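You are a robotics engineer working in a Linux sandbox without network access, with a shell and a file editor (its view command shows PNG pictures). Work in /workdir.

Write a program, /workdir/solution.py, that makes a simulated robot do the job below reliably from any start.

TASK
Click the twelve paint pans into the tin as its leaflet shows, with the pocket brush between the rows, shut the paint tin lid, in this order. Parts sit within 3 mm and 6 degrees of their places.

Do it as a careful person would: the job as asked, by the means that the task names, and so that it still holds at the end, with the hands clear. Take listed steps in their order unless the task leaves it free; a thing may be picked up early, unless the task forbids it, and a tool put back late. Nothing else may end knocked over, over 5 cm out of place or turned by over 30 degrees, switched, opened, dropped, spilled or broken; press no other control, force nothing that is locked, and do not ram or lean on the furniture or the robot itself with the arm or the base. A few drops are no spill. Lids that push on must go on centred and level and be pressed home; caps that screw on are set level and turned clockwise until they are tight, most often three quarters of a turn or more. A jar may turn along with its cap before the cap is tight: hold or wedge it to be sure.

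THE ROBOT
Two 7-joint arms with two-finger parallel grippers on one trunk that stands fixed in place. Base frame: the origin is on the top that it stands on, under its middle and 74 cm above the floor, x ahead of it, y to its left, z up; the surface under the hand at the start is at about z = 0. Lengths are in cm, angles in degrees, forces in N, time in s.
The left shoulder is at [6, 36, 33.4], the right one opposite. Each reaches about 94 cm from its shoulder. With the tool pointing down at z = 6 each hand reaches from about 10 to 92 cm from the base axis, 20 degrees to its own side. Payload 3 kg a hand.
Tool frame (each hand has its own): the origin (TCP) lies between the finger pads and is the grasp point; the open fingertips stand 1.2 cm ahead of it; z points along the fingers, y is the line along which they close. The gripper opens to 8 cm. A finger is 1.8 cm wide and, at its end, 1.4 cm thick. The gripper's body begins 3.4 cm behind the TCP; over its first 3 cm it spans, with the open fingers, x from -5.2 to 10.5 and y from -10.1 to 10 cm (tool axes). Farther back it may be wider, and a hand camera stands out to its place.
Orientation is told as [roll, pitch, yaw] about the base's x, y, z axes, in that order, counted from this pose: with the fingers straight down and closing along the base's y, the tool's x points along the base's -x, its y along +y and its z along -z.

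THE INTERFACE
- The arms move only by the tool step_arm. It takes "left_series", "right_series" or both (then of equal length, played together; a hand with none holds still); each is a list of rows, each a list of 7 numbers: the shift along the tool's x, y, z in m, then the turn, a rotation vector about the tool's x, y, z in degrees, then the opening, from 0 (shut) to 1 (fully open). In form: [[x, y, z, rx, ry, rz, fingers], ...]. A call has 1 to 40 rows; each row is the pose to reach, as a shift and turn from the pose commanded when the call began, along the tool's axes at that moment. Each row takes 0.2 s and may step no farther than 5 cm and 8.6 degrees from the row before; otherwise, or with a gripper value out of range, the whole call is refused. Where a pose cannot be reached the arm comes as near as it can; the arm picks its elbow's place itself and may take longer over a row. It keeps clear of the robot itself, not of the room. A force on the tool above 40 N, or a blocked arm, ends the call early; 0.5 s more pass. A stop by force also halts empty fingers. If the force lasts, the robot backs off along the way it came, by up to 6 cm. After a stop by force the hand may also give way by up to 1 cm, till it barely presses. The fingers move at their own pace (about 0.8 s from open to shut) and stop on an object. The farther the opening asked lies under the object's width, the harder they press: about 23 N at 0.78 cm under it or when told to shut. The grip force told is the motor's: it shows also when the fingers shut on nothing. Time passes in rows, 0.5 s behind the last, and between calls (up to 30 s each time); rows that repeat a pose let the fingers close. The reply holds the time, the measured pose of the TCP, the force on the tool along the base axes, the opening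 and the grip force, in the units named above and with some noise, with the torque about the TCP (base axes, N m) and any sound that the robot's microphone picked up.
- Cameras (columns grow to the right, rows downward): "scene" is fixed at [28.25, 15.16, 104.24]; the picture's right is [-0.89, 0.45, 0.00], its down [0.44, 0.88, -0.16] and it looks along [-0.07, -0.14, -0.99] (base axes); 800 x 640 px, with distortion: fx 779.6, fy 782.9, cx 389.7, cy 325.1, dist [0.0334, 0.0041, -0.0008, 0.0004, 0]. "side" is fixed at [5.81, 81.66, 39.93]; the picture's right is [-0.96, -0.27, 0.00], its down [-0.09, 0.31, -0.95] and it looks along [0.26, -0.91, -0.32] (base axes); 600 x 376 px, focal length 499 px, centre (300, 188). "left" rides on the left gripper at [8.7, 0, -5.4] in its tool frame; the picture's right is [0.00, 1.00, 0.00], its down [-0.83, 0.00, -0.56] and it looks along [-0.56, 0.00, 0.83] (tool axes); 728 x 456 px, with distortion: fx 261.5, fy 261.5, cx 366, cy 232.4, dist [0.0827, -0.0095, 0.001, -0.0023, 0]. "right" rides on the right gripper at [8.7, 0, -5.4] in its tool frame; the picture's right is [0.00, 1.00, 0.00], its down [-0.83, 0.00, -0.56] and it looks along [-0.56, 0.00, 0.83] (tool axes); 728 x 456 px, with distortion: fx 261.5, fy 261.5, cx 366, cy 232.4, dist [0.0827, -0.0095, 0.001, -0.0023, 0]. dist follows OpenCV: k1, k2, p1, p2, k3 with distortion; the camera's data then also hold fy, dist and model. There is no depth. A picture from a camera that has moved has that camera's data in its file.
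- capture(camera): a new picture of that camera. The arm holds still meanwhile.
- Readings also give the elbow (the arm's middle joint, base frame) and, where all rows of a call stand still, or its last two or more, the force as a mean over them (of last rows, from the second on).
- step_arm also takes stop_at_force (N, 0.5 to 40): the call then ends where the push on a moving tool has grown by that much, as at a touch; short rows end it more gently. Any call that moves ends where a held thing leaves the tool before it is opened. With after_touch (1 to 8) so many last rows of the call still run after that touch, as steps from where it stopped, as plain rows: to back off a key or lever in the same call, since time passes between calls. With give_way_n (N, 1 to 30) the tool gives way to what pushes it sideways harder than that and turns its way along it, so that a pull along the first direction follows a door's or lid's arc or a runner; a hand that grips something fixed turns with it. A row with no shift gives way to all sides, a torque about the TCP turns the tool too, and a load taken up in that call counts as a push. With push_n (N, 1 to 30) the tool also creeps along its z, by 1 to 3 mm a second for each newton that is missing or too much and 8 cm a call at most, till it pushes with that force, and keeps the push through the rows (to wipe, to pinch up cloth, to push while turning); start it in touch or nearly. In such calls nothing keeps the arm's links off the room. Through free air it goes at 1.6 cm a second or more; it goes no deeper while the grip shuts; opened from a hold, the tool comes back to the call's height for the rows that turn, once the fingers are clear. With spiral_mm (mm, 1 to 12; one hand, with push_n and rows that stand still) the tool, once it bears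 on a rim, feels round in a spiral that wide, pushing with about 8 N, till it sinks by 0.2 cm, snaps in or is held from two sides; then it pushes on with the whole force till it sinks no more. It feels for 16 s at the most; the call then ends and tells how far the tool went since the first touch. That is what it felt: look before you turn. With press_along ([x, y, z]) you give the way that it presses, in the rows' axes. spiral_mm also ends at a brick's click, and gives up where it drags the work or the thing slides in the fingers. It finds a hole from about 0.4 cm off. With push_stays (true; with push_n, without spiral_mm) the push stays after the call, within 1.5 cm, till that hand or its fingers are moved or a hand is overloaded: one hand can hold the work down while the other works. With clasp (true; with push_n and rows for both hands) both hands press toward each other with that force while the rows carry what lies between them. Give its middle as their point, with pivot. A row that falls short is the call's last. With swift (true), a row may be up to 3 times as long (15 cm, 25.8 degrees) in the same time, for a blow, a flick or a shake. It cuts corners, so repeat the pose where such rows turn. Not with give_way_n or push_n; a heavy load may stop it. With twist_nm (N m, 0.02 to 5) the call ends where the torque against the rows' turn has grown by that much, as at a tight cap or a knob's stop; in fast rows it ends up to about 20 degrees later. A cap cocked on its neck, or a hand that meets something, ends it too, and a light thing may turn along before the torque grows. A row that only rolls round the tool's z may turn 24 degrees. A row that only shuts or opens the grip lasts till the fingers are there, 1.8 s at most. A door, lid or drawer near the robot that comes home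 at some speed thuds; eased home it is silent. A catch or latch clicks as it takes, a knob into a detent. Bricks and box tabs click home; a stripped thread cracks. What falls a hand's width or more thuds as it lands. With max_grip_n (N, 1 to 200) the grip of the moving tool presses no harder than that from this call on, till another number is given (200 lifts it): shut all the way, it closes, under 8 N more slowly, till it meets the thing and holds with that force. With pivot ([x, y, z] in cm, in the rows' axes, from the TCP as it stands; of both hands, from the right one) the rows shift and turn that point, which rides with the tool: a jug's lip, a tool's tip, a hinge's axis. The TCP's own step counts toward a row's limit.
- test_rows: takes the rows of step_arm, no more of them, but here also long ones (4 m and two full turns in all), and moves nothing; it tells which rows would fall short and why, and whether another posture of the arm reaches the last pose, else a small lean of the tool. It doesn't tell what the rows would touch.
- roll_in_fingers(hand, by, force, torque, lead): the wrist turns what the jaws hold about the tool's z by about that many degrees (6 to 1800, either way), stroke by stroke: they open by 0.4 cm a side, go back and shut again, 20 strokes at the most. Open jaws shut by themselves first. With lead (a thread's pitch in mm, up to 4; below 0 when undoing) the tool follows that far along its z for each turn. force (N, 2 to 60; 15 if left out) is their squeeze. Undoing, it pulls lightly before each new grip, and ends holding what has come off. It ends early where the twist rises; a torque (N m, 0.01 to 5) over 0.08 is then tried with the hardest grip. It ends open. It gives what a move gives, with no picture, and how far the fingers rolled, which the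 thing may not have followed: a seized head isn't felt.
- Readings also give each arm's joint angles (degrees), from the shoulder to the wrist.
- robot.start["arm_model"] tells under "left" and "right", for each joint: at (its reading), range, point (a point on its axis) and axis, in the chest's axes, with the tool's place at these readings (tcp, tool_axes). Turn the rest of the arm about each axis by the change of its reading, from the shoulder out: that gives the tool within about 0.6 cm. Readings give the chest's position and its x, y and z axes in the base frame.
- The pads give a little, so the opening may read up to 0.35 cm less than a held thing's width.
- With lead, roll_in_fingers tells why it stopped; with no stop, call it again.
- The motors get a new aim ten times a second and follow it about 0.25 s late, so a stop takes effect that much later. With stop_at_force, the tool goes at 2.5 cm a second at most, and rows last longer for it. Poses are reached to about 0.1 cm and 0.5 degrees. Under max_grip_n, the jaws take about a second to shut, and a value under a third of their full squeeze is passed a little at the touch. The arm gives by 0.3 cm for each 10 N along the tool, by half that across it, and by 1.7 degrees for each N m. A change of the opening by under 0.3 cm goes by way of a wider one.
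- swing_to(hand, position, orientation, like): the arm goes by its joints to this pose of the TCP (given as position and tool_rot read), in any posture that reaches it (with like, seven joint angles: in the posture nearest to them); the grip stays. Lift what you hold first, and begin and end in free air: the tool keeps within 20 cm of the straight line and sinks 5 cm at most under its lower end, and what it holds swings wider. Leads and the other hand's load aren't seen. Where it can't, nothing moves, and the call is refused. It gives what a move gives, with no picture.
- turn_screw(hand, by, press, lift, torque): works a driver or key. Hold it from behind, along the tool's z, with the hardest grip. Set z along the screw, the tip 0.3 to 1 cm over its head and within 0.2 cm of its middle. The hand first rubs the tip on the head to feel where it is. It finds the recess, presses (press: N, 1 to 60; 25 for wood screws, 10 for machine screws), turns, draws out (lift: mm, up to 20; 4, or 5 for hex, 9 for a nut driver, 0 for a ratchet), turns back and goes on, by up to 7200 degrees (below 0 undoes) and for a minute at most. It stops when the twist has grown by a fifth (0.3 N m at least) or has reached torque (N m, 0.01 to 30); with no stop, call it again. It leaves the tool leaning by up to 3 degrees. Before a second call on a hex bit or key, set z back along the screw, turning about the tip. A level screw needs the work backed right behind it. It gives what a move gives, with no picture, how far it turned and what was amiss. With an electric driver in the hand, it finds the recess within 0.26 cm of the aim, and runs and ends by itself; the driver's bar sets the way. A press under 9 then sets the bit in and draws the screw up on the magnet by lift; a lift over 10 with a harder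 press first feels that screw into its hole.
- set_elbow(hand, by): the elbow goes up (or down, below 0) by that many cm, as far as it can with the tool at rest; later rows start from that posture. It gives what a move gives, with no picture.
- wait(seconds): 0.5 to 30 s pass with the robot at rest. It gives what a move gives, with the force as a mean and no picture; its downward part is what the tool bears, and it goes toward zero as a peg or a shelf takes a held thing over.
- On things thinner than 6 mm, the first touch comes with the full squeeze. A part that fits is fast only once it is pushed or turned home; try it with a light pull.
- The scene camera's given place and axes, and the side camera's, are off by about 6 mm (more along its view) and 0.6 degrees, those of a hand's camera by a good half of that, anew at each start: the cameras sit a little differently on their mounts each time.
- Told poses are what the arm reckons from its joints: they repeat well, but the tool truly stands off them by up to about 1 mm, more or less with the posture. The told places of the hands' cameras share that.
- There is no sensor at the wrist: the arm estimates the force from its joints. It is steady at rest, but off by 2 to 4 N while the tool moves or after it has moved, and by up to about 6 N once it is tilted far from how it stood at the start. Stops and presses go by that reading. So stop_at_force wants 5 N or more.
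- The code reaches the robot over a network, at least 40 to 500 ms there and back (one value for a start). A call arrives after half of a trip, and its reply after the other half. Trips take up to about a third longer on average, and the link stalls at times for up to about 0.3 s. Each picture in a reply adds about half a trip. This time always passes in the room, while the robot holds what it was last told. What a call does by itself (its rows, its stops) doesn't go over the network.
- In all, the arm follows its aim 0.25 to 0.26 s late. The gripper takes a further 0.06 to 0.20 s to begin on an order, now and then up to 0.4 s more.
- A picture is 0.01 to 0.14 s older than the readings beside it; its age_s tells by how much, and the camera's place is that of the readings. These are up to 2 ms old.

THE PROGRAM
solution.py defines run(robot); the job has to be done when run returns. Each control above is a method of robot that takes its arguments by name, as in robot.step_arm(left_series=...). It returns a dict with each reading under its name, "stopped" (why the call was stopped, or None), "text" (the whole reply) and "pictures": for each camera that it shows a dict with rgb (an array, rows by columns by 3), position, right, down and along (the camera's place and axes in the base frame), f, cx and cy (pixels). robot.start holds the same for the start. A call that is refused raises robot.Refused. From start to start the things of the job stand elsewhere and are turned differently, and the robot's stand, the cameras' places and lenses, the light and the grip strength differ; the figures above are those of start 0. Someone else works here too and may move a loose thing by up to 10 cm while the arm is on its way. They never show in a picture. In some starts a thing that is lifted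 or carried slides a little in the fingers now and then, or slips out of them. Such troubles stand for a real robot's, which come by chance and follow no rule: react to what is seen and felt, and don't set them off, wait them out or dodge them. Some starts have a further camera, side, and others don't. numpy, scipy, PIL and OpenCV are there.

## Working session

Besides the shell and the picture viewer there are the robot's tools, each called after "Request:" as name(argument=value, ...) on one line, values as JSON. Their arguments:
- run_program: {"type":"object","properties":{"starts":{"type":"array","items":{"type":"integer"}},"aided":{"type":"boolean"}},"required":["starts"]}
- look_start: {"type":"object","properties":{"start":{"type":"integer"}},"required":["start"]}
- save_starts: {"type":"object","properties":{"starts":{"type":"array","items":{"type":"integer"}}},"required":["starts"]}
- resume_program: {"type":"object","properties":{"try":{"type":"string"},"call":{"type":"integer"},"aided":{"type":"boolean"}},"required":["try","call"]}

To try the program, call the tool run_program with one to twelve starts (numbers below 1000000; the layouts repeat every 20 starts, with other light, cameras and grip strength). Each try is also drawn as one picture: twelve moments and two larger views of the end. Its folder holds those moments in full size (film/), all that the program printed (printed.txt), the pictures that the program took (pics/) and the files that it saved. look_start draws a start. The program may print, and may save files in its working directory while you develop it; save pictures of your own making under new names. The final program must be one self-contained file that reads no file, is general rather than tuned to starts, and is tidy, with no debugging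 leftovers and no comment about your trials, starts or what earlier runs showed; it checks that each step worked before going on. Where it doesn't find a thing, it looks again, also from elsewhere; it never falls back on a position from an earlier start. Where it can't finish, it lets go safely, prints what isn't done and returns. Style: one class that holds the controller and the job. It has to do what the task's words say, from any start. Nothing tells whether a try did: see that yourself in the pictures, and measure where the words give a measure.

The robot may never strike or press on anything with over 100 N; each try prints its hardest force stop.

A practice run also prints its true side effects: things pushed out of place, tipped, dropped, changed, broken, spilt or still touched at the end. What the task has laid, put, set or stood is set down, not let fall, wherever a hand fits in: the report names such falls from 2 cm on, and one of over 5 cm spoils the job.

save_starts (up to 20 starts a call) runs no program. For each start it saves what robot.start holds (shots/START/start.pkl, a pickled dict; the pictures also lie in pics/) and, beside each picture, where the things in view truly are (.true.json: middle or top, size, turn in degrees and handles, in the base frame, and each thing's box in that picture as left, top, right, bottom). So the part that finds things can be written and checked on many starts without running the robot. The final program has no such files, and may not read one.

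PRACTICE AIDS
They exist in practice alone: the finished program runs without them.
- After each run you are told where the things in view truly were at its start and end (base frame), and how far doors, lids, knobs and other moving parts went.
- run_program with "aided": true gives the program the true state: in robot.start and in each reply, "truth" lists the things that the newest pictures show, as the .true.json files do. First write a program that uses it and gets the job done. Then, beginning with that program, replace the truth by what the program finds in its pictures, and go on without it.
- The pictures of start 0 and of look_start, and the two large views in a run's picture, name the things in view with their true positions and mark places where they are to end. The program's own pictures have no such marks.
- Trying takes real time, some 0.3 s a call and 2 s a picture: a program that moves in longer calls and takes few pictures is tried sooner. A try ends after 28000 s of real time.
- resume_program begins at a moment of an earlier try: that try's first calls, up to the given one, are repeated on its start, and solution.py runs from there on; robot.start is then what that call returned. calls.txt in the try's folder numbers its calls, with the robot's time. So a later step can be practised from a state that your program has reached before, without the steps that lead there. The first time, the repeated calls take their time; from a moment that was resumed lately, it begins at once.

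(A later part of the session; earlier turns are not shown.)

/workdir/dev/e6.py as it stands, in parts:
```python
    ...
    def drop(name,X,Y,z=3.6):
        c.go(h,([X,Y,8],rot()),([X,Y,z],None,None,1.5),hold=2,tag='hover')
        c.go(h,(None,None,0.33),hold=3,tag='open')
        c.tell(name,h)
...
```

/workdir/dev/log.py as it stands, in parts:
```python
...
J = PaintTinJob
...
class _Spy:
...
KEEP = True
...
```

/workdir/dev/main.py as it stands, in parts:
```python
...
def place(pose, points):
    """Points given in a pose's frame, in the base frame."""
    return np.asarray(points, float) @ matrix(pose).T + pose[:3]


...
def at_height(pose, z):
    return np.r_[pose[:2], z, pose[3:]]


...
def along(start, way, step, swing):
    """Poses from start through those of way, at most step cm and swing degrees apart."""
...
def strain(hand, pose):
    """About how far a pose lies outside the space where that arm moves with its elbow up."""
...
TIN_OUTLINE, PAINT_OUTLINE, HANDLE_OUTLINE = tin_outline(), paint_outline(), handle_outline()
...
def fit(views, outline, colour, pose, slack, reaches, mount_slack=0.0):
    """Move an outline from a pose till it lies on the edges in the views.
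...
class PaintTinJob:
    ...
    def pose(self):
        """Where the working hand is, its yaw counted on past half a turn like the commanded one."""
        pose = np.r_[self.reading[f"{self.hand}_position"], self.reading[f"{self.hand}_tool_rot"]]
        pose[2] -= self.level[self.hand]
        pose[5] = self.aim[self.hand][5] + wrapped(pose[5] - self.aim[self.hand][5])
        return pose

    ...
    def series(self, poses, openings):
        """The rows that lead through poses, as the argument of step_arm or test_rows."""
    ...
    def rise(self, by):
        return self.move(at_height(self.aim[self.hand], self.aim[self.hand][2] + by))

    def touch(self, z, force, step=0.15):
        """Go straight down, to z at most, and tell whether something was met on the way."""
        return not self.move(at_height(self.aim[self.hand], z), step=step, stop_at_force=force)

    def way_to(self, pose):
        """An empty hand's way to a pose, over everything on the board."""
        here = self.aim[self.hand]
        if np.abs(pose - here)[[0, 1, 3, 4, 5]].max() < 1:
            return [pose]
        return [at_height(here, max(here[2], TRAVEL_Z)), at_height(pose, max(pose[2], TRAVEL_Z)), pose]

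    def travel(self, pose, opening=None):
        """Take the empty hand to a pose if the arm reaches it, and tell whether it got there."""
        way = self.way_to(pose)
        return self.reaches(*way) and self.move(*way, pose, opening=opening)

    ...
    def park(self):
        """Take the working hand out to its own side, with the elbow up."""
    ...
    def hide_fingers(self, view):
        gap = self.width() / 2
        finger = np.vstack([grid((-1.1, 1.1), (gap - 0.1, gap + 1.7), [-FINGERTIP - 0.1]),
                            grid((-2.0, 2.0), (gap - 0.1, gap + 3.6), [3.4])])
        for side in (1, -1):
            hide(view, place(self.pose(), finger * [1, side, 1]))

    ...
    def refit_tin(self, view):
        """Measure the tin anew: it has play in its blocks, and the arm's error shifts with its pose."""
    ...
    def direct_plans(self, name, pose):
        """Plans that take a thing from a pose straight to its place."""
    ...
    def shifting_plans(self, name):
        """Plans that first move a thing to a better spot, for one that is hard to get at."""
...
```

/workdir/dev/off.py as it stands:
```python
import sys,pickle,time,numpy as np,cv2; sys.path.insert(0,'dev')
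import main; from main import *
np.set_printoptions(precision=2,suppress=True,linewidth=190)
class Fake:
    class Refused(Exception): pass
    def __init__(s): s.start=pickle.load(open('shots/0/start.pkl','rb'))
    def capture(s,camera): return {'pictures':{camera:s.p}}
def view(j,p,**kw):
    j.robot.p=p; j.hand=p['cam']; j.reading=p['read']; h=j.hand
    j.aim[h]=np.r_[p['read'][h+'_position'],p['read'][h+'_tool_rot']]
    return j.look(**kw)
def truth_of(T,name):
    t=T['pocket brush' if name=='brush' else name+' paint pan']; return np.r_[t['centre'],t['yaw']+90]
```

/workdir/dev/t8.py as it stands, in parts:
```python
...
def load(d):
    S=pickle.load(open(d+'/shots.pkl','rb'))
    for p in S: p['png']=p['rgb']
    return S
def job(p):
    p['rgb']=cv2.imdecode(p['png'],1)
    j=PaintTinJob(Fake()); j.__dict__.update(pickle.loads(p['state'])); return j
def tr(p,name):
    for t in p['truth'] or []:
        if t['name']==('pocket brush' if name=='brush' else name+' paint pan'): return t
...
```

Request:
resume_program(try="runs/017_start24", call=176, aided=true)

```text
start 24: the program ran to its end; ended at 470 s after 152 calls; force stops 0; side effects: none; picture: runs/018_start24/film.png
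truly, at the start (base frame, cm): pocket brush middle [40.5, -23.5, 1.3], turned -90.0 degrees; yellow paint pan middle [32.8, -18.9, 1.4], turned -117.0 degrees; orange paint pan middle [26.9, 14.4, 1.4], turned 23.0 degrees; red paint pan middle [25.0, -29.0, 1.4], turned -85.0 degrees; pink paint pan middle [33.0, 22.0, 1.4], turned -83.0 degrees; purple paint pan middle [25.0, 10.0, 1.4], turned -98.0 degrees; blue paint pan middle [33.0, -23.0, 1.4], turned -88.0 degrees; teal paint pan middle [33.0, 16.0, 1.4], turned -89.0 degrees; green paint pan middle [25.0, -17.0, 1.4], turned -97.0 degrees; beige paint pan middle [33.0, 10.0, 1.4], turned -95.0 degrees; brown paint pan middle [34.5, -30.0, 1.4], turned -138.0 degrees; grey paint pan middle [25.0, -23.0, 1.4], turned -91.0 degrees; black paint pan middle [26.0, 22.9, 1.4], turned 12.0 degrees; paint tin lid middle [40.3, -3.5, 6.3], turned to 125.0 degrees (shut 0.0, open 125.0); paint tin leaflet middle [61.7, 3.3, 13.3], turned -91.0 degrees; paint tin drawing board middle [35.0, -3.5, 0.7], turned -90.0 degrees
truly, at the end (base frame, cm): pocket brush middle [40.5, -23.5, 1.3], turned -90.0 degrees; yellow paint pan middle [33.3, 2.0, 1.8], turned -89.0 degrees; orange paint pan middle [33.3, -0.2, 1.8], turned -90.0 degrees; red paint pan middle [33.3, -2.4, 1.8], turned 90.0 degrees; pink paint pan middle [33.3, -4.6, 1.8], turned -90.0 degrees; purple paint pan middle [33.3, -6.8, 1.8], turned -90.0 degrees; blue paint pan middle [33.3, -9.1, 1.8], turned -90.0 degrees; teal paint pan middle [27.7, 2.0, 1.8], turned -90.0 degrees; green paint pan middle [27.7, -0.2, 1.8], turned -90.0 degrees; beige paint pan middle [27.7, -2.4, 1.8], turned -90.0 degrees; brown paint pan middle [27.7, -4.6,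 1.8], turned -91.0 degrees; grey paint pan middle [27.7, -6.8, 1.8], turned 90.0 degrees; black paint pan middle [27.7, -9.1, 1.8], turned -90.0 degrees; paint tin lid middle [40.3, -3.5, 6.3], turned to 125.0 degrees (shut 0.0, open 125.0); paint tin middle [30.5, -3.5, 1.4], turned -90.0 degrees; paint tin drawing board middle [35.0, -3.5, 0.7], turned -90.0 degrees
truly, parts that move: paint tin lid turns from 0 (shut) to 125 (open) degrees: 125 at the start, 125 to 125 on the way, 125 at the end
#180 plan red left final cost 1.0 [  25.  -29.    2.    0.    0. -175.] -> [33. -2.  4.  0.  0.  0.] ways 2 z 7.9
#198 put red l OK seen-exp [-0.51  0.19  0.48] ag 0.43 ('true-exp', array([ 0.06, -0.03, -0.44]), 'yaw 0 tilt 1')
0 ['beige', 'brown', 'green', 'grey', 'red', 'teal']
1 ['beige', 'brown', 'green', 'grey', 'pink', 'red', 'teal']
2 ['beige', 'black', 'brown', 'green', 'grey', 'pink', 'red', 'teal']
#256 put purple r OK seen-exp [-0.15  0.   -0.02] ag 0.82 ('true-exp', array([-0.  , -0.  , -0.08]), 'yaw -0 tilt 0')
3 ['beige', 'black', 'brown', 'green', 'grey', 'pink', 'purple', 'red', 'teal']
4 ['beige', 'black', 'brown', 'green', 'grey', 'orange', 'pink', 'purple', 'red', 'teal']
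5 ['beige', 'black', 'brown', 'green', 'grey', 'orange', 'pink', 'purple', 'red', 'teal']
6 ['beige', 'black', 'brown', 'green', 'grey', 'orange', 'pink', 'purple', 'red', 'teal', 'yellow']
7 ['beige', 'black', 'blue', 'brown', 'green', 'grey', 'orange', 'pink', 'purple', 'red', 'teal', 'yellow']
calls 328 t 470.3
```

```bash
cd /workdir && tail -75 runs/017_start25/calls.txt | awk '{printf "%s ", substr($4,1,4)}'; cat > dev/t7.py <<'E'
from t8 import *
S=load('runs/017_start25'); p=S[-1]; j=job(p); print(p['n'],p['by'],j.things['grey'],j.done)
for pl in sorted(j.shifting_plans('grey'),key=lambda p:p.cost)[:14]:
    print(pl.hand,pl.grip.round(0),pl.drop.round(0),'%.1f'%pl.cost,['%.1f'%strain(pl.hand,at_height(pl.grip,z)) for z in (2.5,6,10,14)])
print()
for pl in sorted(j.direct_plans('grey',j.things['grey']),key=lambda p:p.cost)[:6]:
    print(pl.hand,pl.grip.round(0),pl.drop.round(0),'%.1f'%pl.cost,['%.1f'%strain(pl.hand,at_height(pl.grip,z)) for z in (2.5,6,10,14)])
print([(q['n'],q['by'][0][:4]) for q in S[-12:]])
import json; print(json.dumps(Fake().start['arm_model']['right'])[:1500])
E
python dev/t7.py; ls dev
```

```text
test test test test test test test test test test test test test test test test test test test test test test test test test test test test test test test test test test test test test test test test test test test test test test test test test test test test test test test test test test test test test test test test test test test test test test test test step step set_ 317 ['put_in'] [ 18.53 -30.43   1.35   0.     0.   -75.47] {'black', 'green', 'blue', 'yellow', 'beige', 'teal', 'brown', 'purple', 'pink', 'orange'}
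left [ 19. -30.   3.   0.  20.  15.] [ 23. -25.   3.   0.  20.  -0.] 2.4 ['0.0', '0.0', '0.0', '0.0']
left [ 19. -30.   3.   0.  20.  15.] [ 26. -29.   3.   0.  20.  -0.] 2.5 ['0.0', '0.0', '0.0', '0.0']
left [ 19. -30.   3.   0.  33.  15.] [ 23. -25.   3.   0.  33.  -0.] 3.2 ['0.0', '0.0', '0.0', '0.0']
left [ 19. -30.   3.   0.  33.  15.] [ 23. -25.   3.   0.  33.  30.] 3.3 ['0.0', '0.0', '0.0', '0.0']
left [ 19. -30.   3.   0.  20.  15.] [ 23. -25.   3.   0.  20.  -0.] 5.4 ['0.0', '0.0', '0.0', '0.0']
left [ 19. -30.   3.   0.  20.  15.] [ 26. -29.   3.   0.  20.  -0.] 5.5 ['0.0', '0.0', '0.0', '0.0']
left [ 19. -30.   3.   0.  33.  15.] [ 23. -25.   3.   0.  33.  -0.] 6.2 ['0.0', '0.0', '0.0', '0.0']
left [ 19. -30.   3.   0.  33.  15.] [ 23. -25.   3.   0.  33.  30.] 6.3 ['0.0', '0.0', '0.0', '0.0']
left [  19.  -30.    3.    0.  -15. -165.] [  23.  -25.    3.    0.  -15. -180.] 7.5 ['1.8', '1.8', '1.8', '1.8']
left [  19.  -30.    3.    0.  -15. -165.] [  23.  -25.    3.    0.  -15. -150.] 7.5 ['1.8', '1.8', '1.8', '1.8']
left [  19.  -30.    3.    0.   33. -255.] [  23.  -25.    3.    0.   33. -240.] 7.6 ['1.5', '1.5', '1.5', '1.5']
left [  19.  -30.    3.    0.   33. -255.] [  26.  -29.    3.    0.   33. -240.] 7.7 ['1.5', '1.5', '1.5', '1.5']
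left [ 19. -30.   3.   0.  20.  15.] [ 23. -25.   3.   0.  20.  -0.] 10.4 ['0.0', '0.0', '0.0', '0.0']
left [ 19. -30.   3.   0.  20.  15.] [ 26. -29.   3.   0.  20.  -0.] 10.5 ['0.0', '0.0', '0.0', '0.0']

[(214, 'home'), (219, 'put_'), (239, 'home'), (241, 'home'), (251, 'home'), (253, 'home'), (258, 'put_'), (297, 'home'), (299, 'home'), (310, 'home'), (312, 'home'), (317, 'put_')]
{"at": [11.25, -14.78, 7.87, 136.91, 2.37, 57.75, 17.61], "range": [[-164.0, 164.0], [-99.0, 99.0], [-164.0, 164.0], [6.0, 174.0], [-164.0, 164.0], [-33.0, 179.0], [-209.0, 119.0]], "point": [[6.0, -36.0, 0.0], [6.0, -36.0, 0.0], [-1.91, -37.57, 30.56], [5.62, -34.92, 32.64], [40.67, -23.45, 19.13], [40.67, -23.45, 19.13], [49.06, -20.78, 8.43]], "axis": [[0.0, 0.0, 1.0], [-0.1952, 0.9808, 0.0], [-0.2502, -0.0498, 0.9669], [-0.3232, 0.9457, -0.0349], [0.8062, 0.2558, -0.5335], [-0.3024, 0.9532, 0.0], [0.0001, 0.0, -1.0]], "slides": [false, false, false, false, false, false, false], "tcp": [49.06, -20.78, -1.57], "tool_axes": [[-1.0, 0.0001, -0.0001], [0.0001, 1.0, 0.0], [0.0001, 0.0, -1.0]]}
base.py
e1.py
e10.py
e11.py
e2.py
e3.py
e4.py
e5.py
e6.py
e7.py
e8.py
e9.py
ed.py
geo.py
log.py
main.py
mont.py
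off.py
res.py
t1.py
t2.py
t3.py
t4.py
t5.py
t6.py
t7.py
t8.py
t9.py
vis.py
```

```bash
cd /workdir && cat > /tmp/x.py <<'E'
import re
def why(job, *way):
    poses = along(job.aim[job.hand], way, 40, 60)
    t = job.robot.test_rows(**job.series(poses, [8] * len(poses)))['text']
    return t
def code(t):
    if 'every row is in' in t: return '.'
    c = 'o' if 'other arm' in t else 'T' if 'meet' in t else (re.findall(r'joint (\d)', t) or ['?'])[0]
    return c
def body(job):
    job.hand = 'right'; job.park(); job.hand = 'left'; job.park()
    g = np.array([18.5, -30.4, 2.6, 0, 20, 15.])
    print(why(job, *job.way_to(g)))
    g = np.array([18.5, -30.4, 2.6, 0, 0, 15.])
    print(why(job, *job.way_to(g)))
    job.hand = 'right'; print(why(job, *job.way_to(g))); job.hand = 'left'
    for pitch, yaw in ((0, 0), (20, 0), (33, 0), (33, 60), (-15, -180)):
        print('left', pitch, yaw)
        for x in (16, 19, 22, 25, 28):
            print(x, ''.join(code(why(job, *job.way_to(np.array([x, y, 2.6, 0, pitch, yaw], float)))) for y in range(-20, -43, -2)))
def run(robot):
    spy = _Spy(robot); job = spy.job = J(spy); body(job)
E
cat dev/main.py dev/log.py /tmp/x.py > solution.py
```

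```text
(no output)
```

Request:
run_program(starts=[25], aided=true)

```text
start 25: the program ran to its end; ended at 102 s after 309 calls; force stops 0; side effects: none; picture: runs/019_start25/film.png
truly, at the start (base frame, cm): pocket brush middle [35.5, -23.5, 1.3], turned -90.0 degrees; yellow paint pan middle [28.0, -17.0, 1.4], turned -94.0 degrees; orange paint pan middle [20.0, 16.0, 1.4], turned -92.0 degrees; red paint pan middle [20.0, -29.0, 1.4], turned -85.0 degrees; pink paint pan middle [28.0, 22.0, 1.4], turned -83.0 degrees; purple paint pan middle [20.0, 10.0, 1.4], turned -98.0 degrees; blue paint pan middle [28.0, -23.0, 1.4], turned -88.0 degrees; teal paint pan middle [28.0, 16.0, 1.4], turned -89.0 degrees; green paint pan middle [18.0, -15.7, 1.4], turned 84.0 degrees; beige paint pan middle [28.0, 10.0, 1.4], turned -95.0 degrees; brown paint pan middle [28.0, -29.0, 1.4], turned -82.0 degrees; grey paint pan middle [18.2, -24.5, 1.4], turned 18.0 degrees; black paint pan middle [19.1, 22.5, 1.4], turned 104.0 degrees; paint tin lid middle [35.3, -3.5, 6.3], turned to 125.0 degrees (shut 0.0, open 125.0); paint tin leaflet middle [57.0, -1.1, 13.3], turned -92.0 degrees; paint tin drawing board middle [30.0, -3.5, 0.7], turned -90.0 degrees
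truly, at the end (base frame, cm): pocket brush middle [35.5, -23.5, 1.3], turned -90.0 degrees; yellow paint pan middle [28.0, -17.0, 1.4], turned -94.0 degrees; orange paint pan middle [20.0, 16.0, 1.4], turned -92.0 degrees; red paint pan middle [20.0, -29.0, 1.4], turned -85.0 degrees; pink paint pan middle [28.0, 22.0, 1.4], turned -83.0 degrees; purple paint pan middle [20.0, 10.0, 1.4], turned -98.0 degrees; blue paint pan middle [28.0, -23.0, 1.4], turned -88.0 degrees; teal paint pan middle [28.0, 16.0, 1.4], turned -89.0 degrees; green paint pan middle [18.0, -15.7, 1.4], turned 84.0 degrees; beige paint pan middle [28.0, 10.0, 1.4], turned -95.0 degrees; brown paint pan middle [28.0, -29.0, 1.4], turned -82.0 degrees; grey paint pan middle [18.2, -24.5, 1.4], turned 18.0 degrees; black paint pan middle [19.1, 22.5, 1.4], turned 104.0 degrees; paint tin lid middle [35.3, -3.5, 6.3], turned to 125.0 degrees (shut 0.0, open 125.0)
truly, parts that move: paint tin lid turns from 0 (shut) to 125 (open) degrees: 125 at the start, 125 to 125 on the way, 125 at the end
left hand would fall short: row 4, 5 (row 4: the arm would meet the other arm; short by 1.2 cm and 0.0 degrees; no clear posture reaches the last pose from here; it does with the tool turned by [-8.0, 29.0, 0.0] degrees about the base axes)
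left hand would fall short: row 4, 5 (row 4: the arm would meet the other arm; short by 3.7 cm and 0.0 degrees; no clear posture reaches the last pose from here)
right hand would fall short: row 2, 3 (row 2: the arm would meet the robot's body; short by 18.1 cm and 17.0 degrees; no clear posture reaches the last pose from here)
left 0 0
16 Tooooooooooo
19 ...ooooooooo
22 ...TTooooooo
25 .....Toooooo
28 .........ooo
left 20 0
16 ..TToooooooo
19 ...TTooooooo
22 .....TTTTTTo
25 ..........??
28 ..........??
left 33 0
16 ...ooooTTooo
19 ....TTTTTTT?
22 ..........??
25 .........???
28 .........???
left 33 60
16 ..TTTooooooo
19 ....Tooooooo
22 ......oooooo
25 .........ooo
28 ............
left -15 -180
16 .TTToooooooo
19 .....ooooooo
22 .......ooooo
25 ...........?
28 ..........??
```

```bash
cd /workdir && cat > /tmp/x.py <<'E'
def body(job):
    job.hand = 'right'; job.park(); job.hand = 'left'; job.park()
    for opening in (3.0,):
        for pitch in (0, -15, -20, -25, -30, -35, 20, 35, 40, 45, 50, 55, 60, 70):
            y = 14 if pitch >= 0 else 28
            g = np.array([46, y, 7, 0, pitch, 75.])
            if not job.travel(g, opening=opening): print(pitch, 'no'); continue
            hit = job.touch(1.2, 7, step=0.2)
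            z = job.pose()[2] - 0.8
            t = np.radians(pitch)
            print(opening, pitch, hit, 'TCP above board %.2f' % z, 'finger model %.2f' % (1.2 * np.cos(t) + 0.9 * abs(np.sin(t))), job.reading['left_force'], job.reading['left_wrist_torque'])
            if pitch in (-30, 55):
                p = job.robot.capture(camera='scene')
            job.rise(3)
def run(robot):
    global KEEP; KEEP = False
    job = J(robot); body(job)
E
cat dev/main.py dev/log.py /tmp/x.py > solution.py
```

```text
(no output)
```

Request:
run_program(starts=[1], aided=true)

```text
start 1: the program ran to its end; ended at 156 s after 75 calls; force stops 1, the hardest at 40 N; side effects: none; picture: runs/020_start1/film.png
truly, at the start (base frame, cm): pocket brush middle [40.5, -23.5, 1.3], turned -90.0 degrees; yellow paint pan middle [33.0, -17.0, 1.4], turned -94.0 degrees; orange paint pan middle [25.0, 16.0, 1.4], turned -92.0 degrees; red paint pan middle [23.1, -27.2, 1.4], turned -167.0 degrees; pink paint pan middle [32.0, 20.7, 1.4], turned 94.0 degrees; purple paint pan middle [25.0, 10.0, 1.4], turned -98.0 degrees; blue paint pan middle [33.0, -23.0, 1.4], turned -88.0 degrees; teal paint pan middle [33.0, 16.0, 1.4], turned -89.0 degrees; green paint pan middle [25.0, -17.0, 1.4], turned -97.0 degrees; beige paint pan middle [33.0, 10.0, 1.4], turned -95.0 degrees; brown paint pan middle [33.0, -29.0, 1.4], turned -82.0 degrees; grey paint pan middle [25.0, -23.0, 1.4], turned -91.0 degrees; black paint pan middle [25.0, 22.0, 1.4], turned -86.0 degrees; paint tin lid middle [40.3, -3.5, 6.3], turned to 125.0 degrees (shut 0.0, open 125.0); paint tin leaflet middle [63.3, 2.1, 13.3], turned -90.0 degrees; paint tin drawing board middle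 [35.0, -3.5, 0.7], turned -90.0 degrees
truly, at the end (base frame, cm): pocket brush middle [40.5, -23.5, 1.3], turned -90.0 degrees; yellow paint pan middle [33.0, -17.0, 1.4], turned -94.0 degrees; orange paint pan middle [25.0, 16.0, 1.4], turned -92.0 degrees; red paint pan middle [23.1, -27.2, 1.4], turned -167.0 degrees; pink paint pan middle [32.0, 20.7, 1.4], turned 94.0 degrees; purple paint pan middle [25.0, 10.0, 1.4], turned -98.0 degrees; blue paint pan middle [33.0, -23.0, 1.4], turned -88.0 degrees; teal paint pan middle [33.0, 16.0, 1.4], turned -89.0 degrees; green paint pan middle [25.0, -17.0, 1.4], turned -97.0 degrees; beige paint pan middle [33.0, 10.0, 1.4], turned -95.0 degrees; brown paint pan middle [33.0, -29.0, 1.4], turned -82.0 degrees; grey paint pan middle [25.0, -23.0, 1.4], turned -91.0 degrees; black paint pan middle [25.0, 22.0, 1.4], turned -86.0 degrees; paint tin lid middle [40.3, -3.6, 6.3], turned to 125.0 degrees (shut 0.0, open 125.0); paint tin leaflet middle [64.1, 1.9, 13.3], turned -92.0 degrees; paint tin drawing board middle [35.0, -3.5, 0.7], turned -90.0 degrees
truly, parts that move: paint tin lid turns from 0 (shut) to 125 (open) degrees: 125 at the start, 125 to 125 on the way, 125 at the end; door lever turns from 0 (shut) to 40 (open) degrees: -0 at the start, -0 to -0 on the way, -0 at the end
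3.0 0 True TCP above board 3.63 finger model 1.20 [2.2, 1.3, 1.8] [-0.32, 0.13, 0.08]
3.0 -15 True TCP above board 1.46 finger model 1.39 [1.4, -0.5, 1.9] [0.01, 0.06, 0.22]
3.0 -20 True TCP above board 1.47 finger model 1.44 [1.4, -0.3, 0.9] [0.06, 0.18, 0.22]
3.0 -25 True TCP above board 1.52 finger model 1.47 [0.6, -1.0, 1.3] [0.15, 0.06, 0.21]
3.0 -30 True TCP above board 1.52 finger model 1.49 [1.5, -1.5, 1.1] [0.18, 0.28, 0.32]
3.0 -35 True TCP above board 1.55 finger model 1.50 [0.3, -1.2, 0.9] [0.25, 0.06, 0.22]
3.0 20 True TCP above board 1.48 finger model 1.44 [1.3, 0.1, 0.2] [0.01, 0.03, -0.11]
3.0 35 True TCP above board 1.65 finger model 1.50 [1.2, -0.1, 1.0] [0.19, -0.26, -0.33]
3.0 40 True TCP above board 2.53 finger model 1.50 [0.2, 0.2, -0.8] [0.05, -0.33, -0.26]
3.0 45 True TCP above board 1.51 finger model 1.48 [0.8, -1.1, 1.6] [0.26, -0.01, -0.39]
3.0 50 True TCP above board 1.49 finger model 1.46 [0.7, 0.5, 0.3] [0.1, -0.24, -0.3]
3.0 55 True TCP above board 1.79 finger model 1.43 [0.6, 0.9, 0.2] [-0.05, -0.21, -0.47]
3.0 60 True TCP above board 2.25 finger model 1.38 [-0.4, 0.0, -1.9] [0.03, -0.18, -0.31]
3.0 70 True TCP above board 3.37 finger model 1.26 [0.8, 0.7, 1.5] [0.36, -0.29, -0.59]
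```

```bash
cd /workdir && cat > dev/t10.py <<'E'
from t8 import *
rows=[]
for d in sys.argv[1:]:
    S=load(d); R={'left':[],'right':[]}
    for i,p in enumerate(S):
        if p['by']!=['put_in']: continue
        j=job(p); h=j.held; name=h.name
        if name=='brush': continue
        v=view(j,p,mask_fingers=False)
        tool=j.pose(); exp=np.r_[place(tool,h.seat),0,0,tool[5]+h.turn]
        seen=fit([v],PAINT_OUTLINE,j.colours[name],exp,[0.4,0.4,0.01,0,0,1],(9,4,2))
        j.hide_fingers(v); j.things[name]=seen.pose; j.refit_tin(v)
        t=tr(p,name); T=[x for x in p['truth'] if x['name']=='paint tin']
        if not t or not T or abs(t['centre'][2]-exp[2])>0.1: continue
        e=(np.array(t['centre'])-exp[:3])-(np.array(T[0]['centre'])-j.tin[:3])
        R[j.hand].append(np.r_[e[:2],(seen.pose-exp)[:2]])
    for h in R:
        if R[h]:
            a=np.array(R[h]); print(d[-8:],h[0],len(a),'err',a[:,:2].mean(0),a[:,:2].std(0),'seen',a[:,2:].mean(0),a[:,2:].std(0)); rows+=R[h]
a=np.array(rows); print('rms err',np.sqrt((a[:,:2]**2).mean(0)),'mean',a[:,:2].mean(0))
for w in (0.25,0.5,1): print(w,np.sqrt(((a[:,:2]-w*a[:,2:])**2).mean(0)))
E
python dev/t10.py runs/016_start{2,11,13,16} runs/017_start{19,22,23,24,25,26}
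```

```text
6_start2 l 8 err [ 0.02 -0.02] [0.04 0.02] seen [-0.03 -0.01] [0.02 0.03]
6_start2 r 4 err [0.   0.03] [0.01 0.03] seen [-0.04  0.03] [0.03 0.03]
_start11 l 8 err [ 0.02 -0.02] [0.06 0.03] seen [-0.01 -0.04] [0.04 0.01]
_start11 r 4 err [ 0.03 -0.02] [0.01 0.03] seen [-0.01  0.03] [0.04 0.03]
_start13 l 6 err [ 0.01 -0.  ] [0.02 0.03] seen [-0.01  0.01] [0.03 0.01]
_start13 r 4 err [0.03 0.02] [0.02 0.03] seen [-0.    0.02] [0.03 0.01]
_start16 l 7 err [-0.02 -0.  ] [0.05 0.04] seen [-0.02  0.02] [0.02 0.02]
_start16 r 5 err [0.01 0.04] [0.04 0.03] seen [-0.04  0.02] [0.03 0.02]
_start19 l 8 err [ 0.01 -0.07] [0.05 0.04] seen [-0.01 -0.06] [0.06 0.02]
_start19 r 3 err [0.07 0.03] [0.   0.02] seen [0.07 0.02] [0.03 0.01]
_start22 l 8 err [0.02 0.12] [0.05 0.02] seen [0.01 0.09] [0.04 0.03]
_start22 r 4 err [0.02 0.  ] [0.03 0.05] seen [0.02 0.01] [0.03 0.02]
_start23 l 7 err [0.02 0.02] [0.03 0.02] seen [0. 0.] [0.06 0.03]
_start23 r 5 err [ 0.03 -0.03] [0.05 0.02] seen [-0.01 -0.  ] [0.04 0.01]
_start24 l 5 err [0.08 0.12] [0.03 0.04] seen [-0.01  0.1 ] [0.07 0.05]
_start25 l 6 err [ 0.01 -0.06] [0.02 0.04] seen [ 0.01 -0.06] [0.04 0.03]
_start25 r 5 err [0.03 0.04] [0.04 0.03] seen [-0.01  0.04] [0.03 0.02]
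_start26 l 6 err [0.   0.03] [0.02 0.04] seen [-0.02  0.04] [0.02 0.02]
_start26 r 5 err [-0.01  0.01] [0.04 0.03] seen [ 0.01 -0.01] [0.06 0.01]
rms err [0.05 0.06] mean [0.02 0.01]
0.25 [0.04 0.05]
0.5 [0.04 0.04]
1 [0.05 0.04]
```

```bash
cd /workdir && cat > /tmp/x.py <<'E'
import re
SEEN=set()
def why(job, *way):
    poses = along(job.aim[job.hand], way, 40, 60)
    t = job.robot.test_rows(**job.series(poses, [8] * len(poses)))['text']
    if 'every row is in' in t: return '.'
    SEEN.add(re.sub(r'[\d.]+', '', t.split('(')[1].split(';')[0]))
    return 'o' if 'other arm' in t else 'B' if 'body' in t else 'T' if 'meet' in t else (re.findall(r'joint (\d)', t) or ['?'])[0]
def body(job):
    job.hand = 'right'; job.park(); job.hand = 'left'; job.park()
    for hand, cases in (('left', ((0, 0), (20, 0), (35, 0), (48, 0), (48, 30), (48, -30), (-28, -180))), ('right', ((0,0),(48, 0), (48, 45), (48, 80), (48,-40)))):
        job.hand = hand; out = {}
        for pitch, yaw in cases:
            for x in (16, 19, 22):
                s = ''
                for y in range(-22, -41, -3):
                    g = np.array([x, y, 2.6, 0, pitch, yaw], float)
                    b = np.r_[place(g, [0, 0, 11.5]), g[3:]] if pitch > 30 else g + [12, 0, 4, 0, 0, 0]
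                    s += why(job, *job.way_to(b), g)
                out.setdefault(x, []).append(s)
        print(hand, cases)
        for x in out: print(x, '  '.join(out[x]))
    print(SEEN)
def run(robot):
    spy = _Spy(robot); job = spy.job = J(spy); body(job)
E
cat dev/main.py dev/log.py /tmp/x.py > solution.py
```

```text
(no output)
```

Request:
run_program(starts=[25], aided=true)

```text
start 25: the program ran to its end; ended at 86 s after 258 calls; force stops 0; side effects: none; picture: runs/021_start25/film.png
truly, at the start (base frame, cm): pocket brush middle [35.5, -23.5, 1.3], turned -90.0 degrees; yellow paint pan middle [28.0, -17.0, 1.4], turned -94.0 degrees; orange paint pan middle [20.0, 16.0, 1.4], turned -92.0 degrees; red paint pan middle [20.0, -29.0, 1.4], turned -85.0 degrees; pink paint pan middle [28.0, 22.0, 1.4], turned -83.0 degrees; purple paint pan middle [20.0, 10.0, 1.4], turned -98.0 degrees; blue paint pan middle [28.0, -23.0, 1.4], turned -88.0 degrees; teal paint pan middle [28.0, 16.0, 1.4], turned -89.0 degrees; green paint pan middle [18.0, -15.7, 1.4], turned 84.0 degrees; beige paint pan middle [28.0, 10.0, 1.4], turned -95.0 degrees; brown paint pan middle [28.0, -29.0, 1.4], turned -82.0 degrees; grey paint pan middle [18.2, -24.5, 1.4], turned 18.0 degrees; black paint pan middle [19.1, 22.5, 1.4], turned 104.0 degrees; paint tin lid middle [35.3, -3.5, 6.3], turned to 125.0 degrees (shut 0.0, open 125.0); paint tin leaflet middle [57.0, -1.1, 13.3], turned -92.0 degrees; paint tin drawing board middle [30.0, -3.5, 0.7], turned -90.0 degrees
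truly, at the end (base frame, cm): pocket brush middle [35.5, -23.5, 1.3], turned -90.0 degrees; yellow paint pan middle [28.0, -17.0, 1.4], turned -94.0 degrees; orange paint pan middle [20.0, 16.0, 1.4], turned -92.0 degrees; red paint pan middle [20.0, -29.0, 1.4], turned -85.0 degrees; pink paint pan middle [28.0, 22.0, 1.4], turned -83.0 degrees; purple paint pan middle [20.0, 10.0, 1.4], turned -98.0 degrees; blue paint pan middle [28.0, -23.0, 1.4], turned -88.0 degrees; teal paint pan middle [28.0, 16.0, 1.4], turned -89.0 degrees; green paint pan middle [18.0, -15.7, 1.4], turned 84.0 degrees; beige paint pan middle [28.0, 10.0, 1.4], turned -95.0 degrees; brown paint pan middle [28.0, -29.0, 1.4], turned -82.0 degrees; grey paint pan middle [18.2, -24.5, 1.4], turned 18.0 degrees; black paint pan middle [19.1, 22.5, 1.4], turned 104.0 degrees; paint tin lid middle [35.3, -3.5, 6.3], turned to 125.0 degrees (shut 0.0, open 125.0)
truly, parts that move: paint tin lid turns from 0 (shut) to 125 (open) degrees: 125 at the start, 125 to 125 on the way, 125 at the end
left ((0, 0), (20, 0), (35, 0), (48, 0), (48, 30), (48, -30), (-28, -180))
16 BBBBBoo  .BBBBB?  ..BBBB?  ..BBB??  ..BBBBB  B??????  ..BBBB?
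19 .BBBBoo  ..BBBB?  ...BBB?  .....??  .....BB  .??????  .....??
22 ..BBBB?  ...BB??  .....??  ....???  .......  ???????  .....??
right ((0, 0), (48, 0), (48, 45), (48, 80), (48, -40))
16 BBBBBBB  ..BBBBB  ..BBBBB  ..BBBBB  BBBBBBB
19 .B4BBBB  .......  ....BBB  ...BBBB  BBBBB..
22 ..BBBBB  .......  .......  ....BBB  .......
{'row : joint  at its end ', 'row : the arm is stretched', "row : the arm would meet the robot's body", 'row : the arm would meet the other arm'}
```

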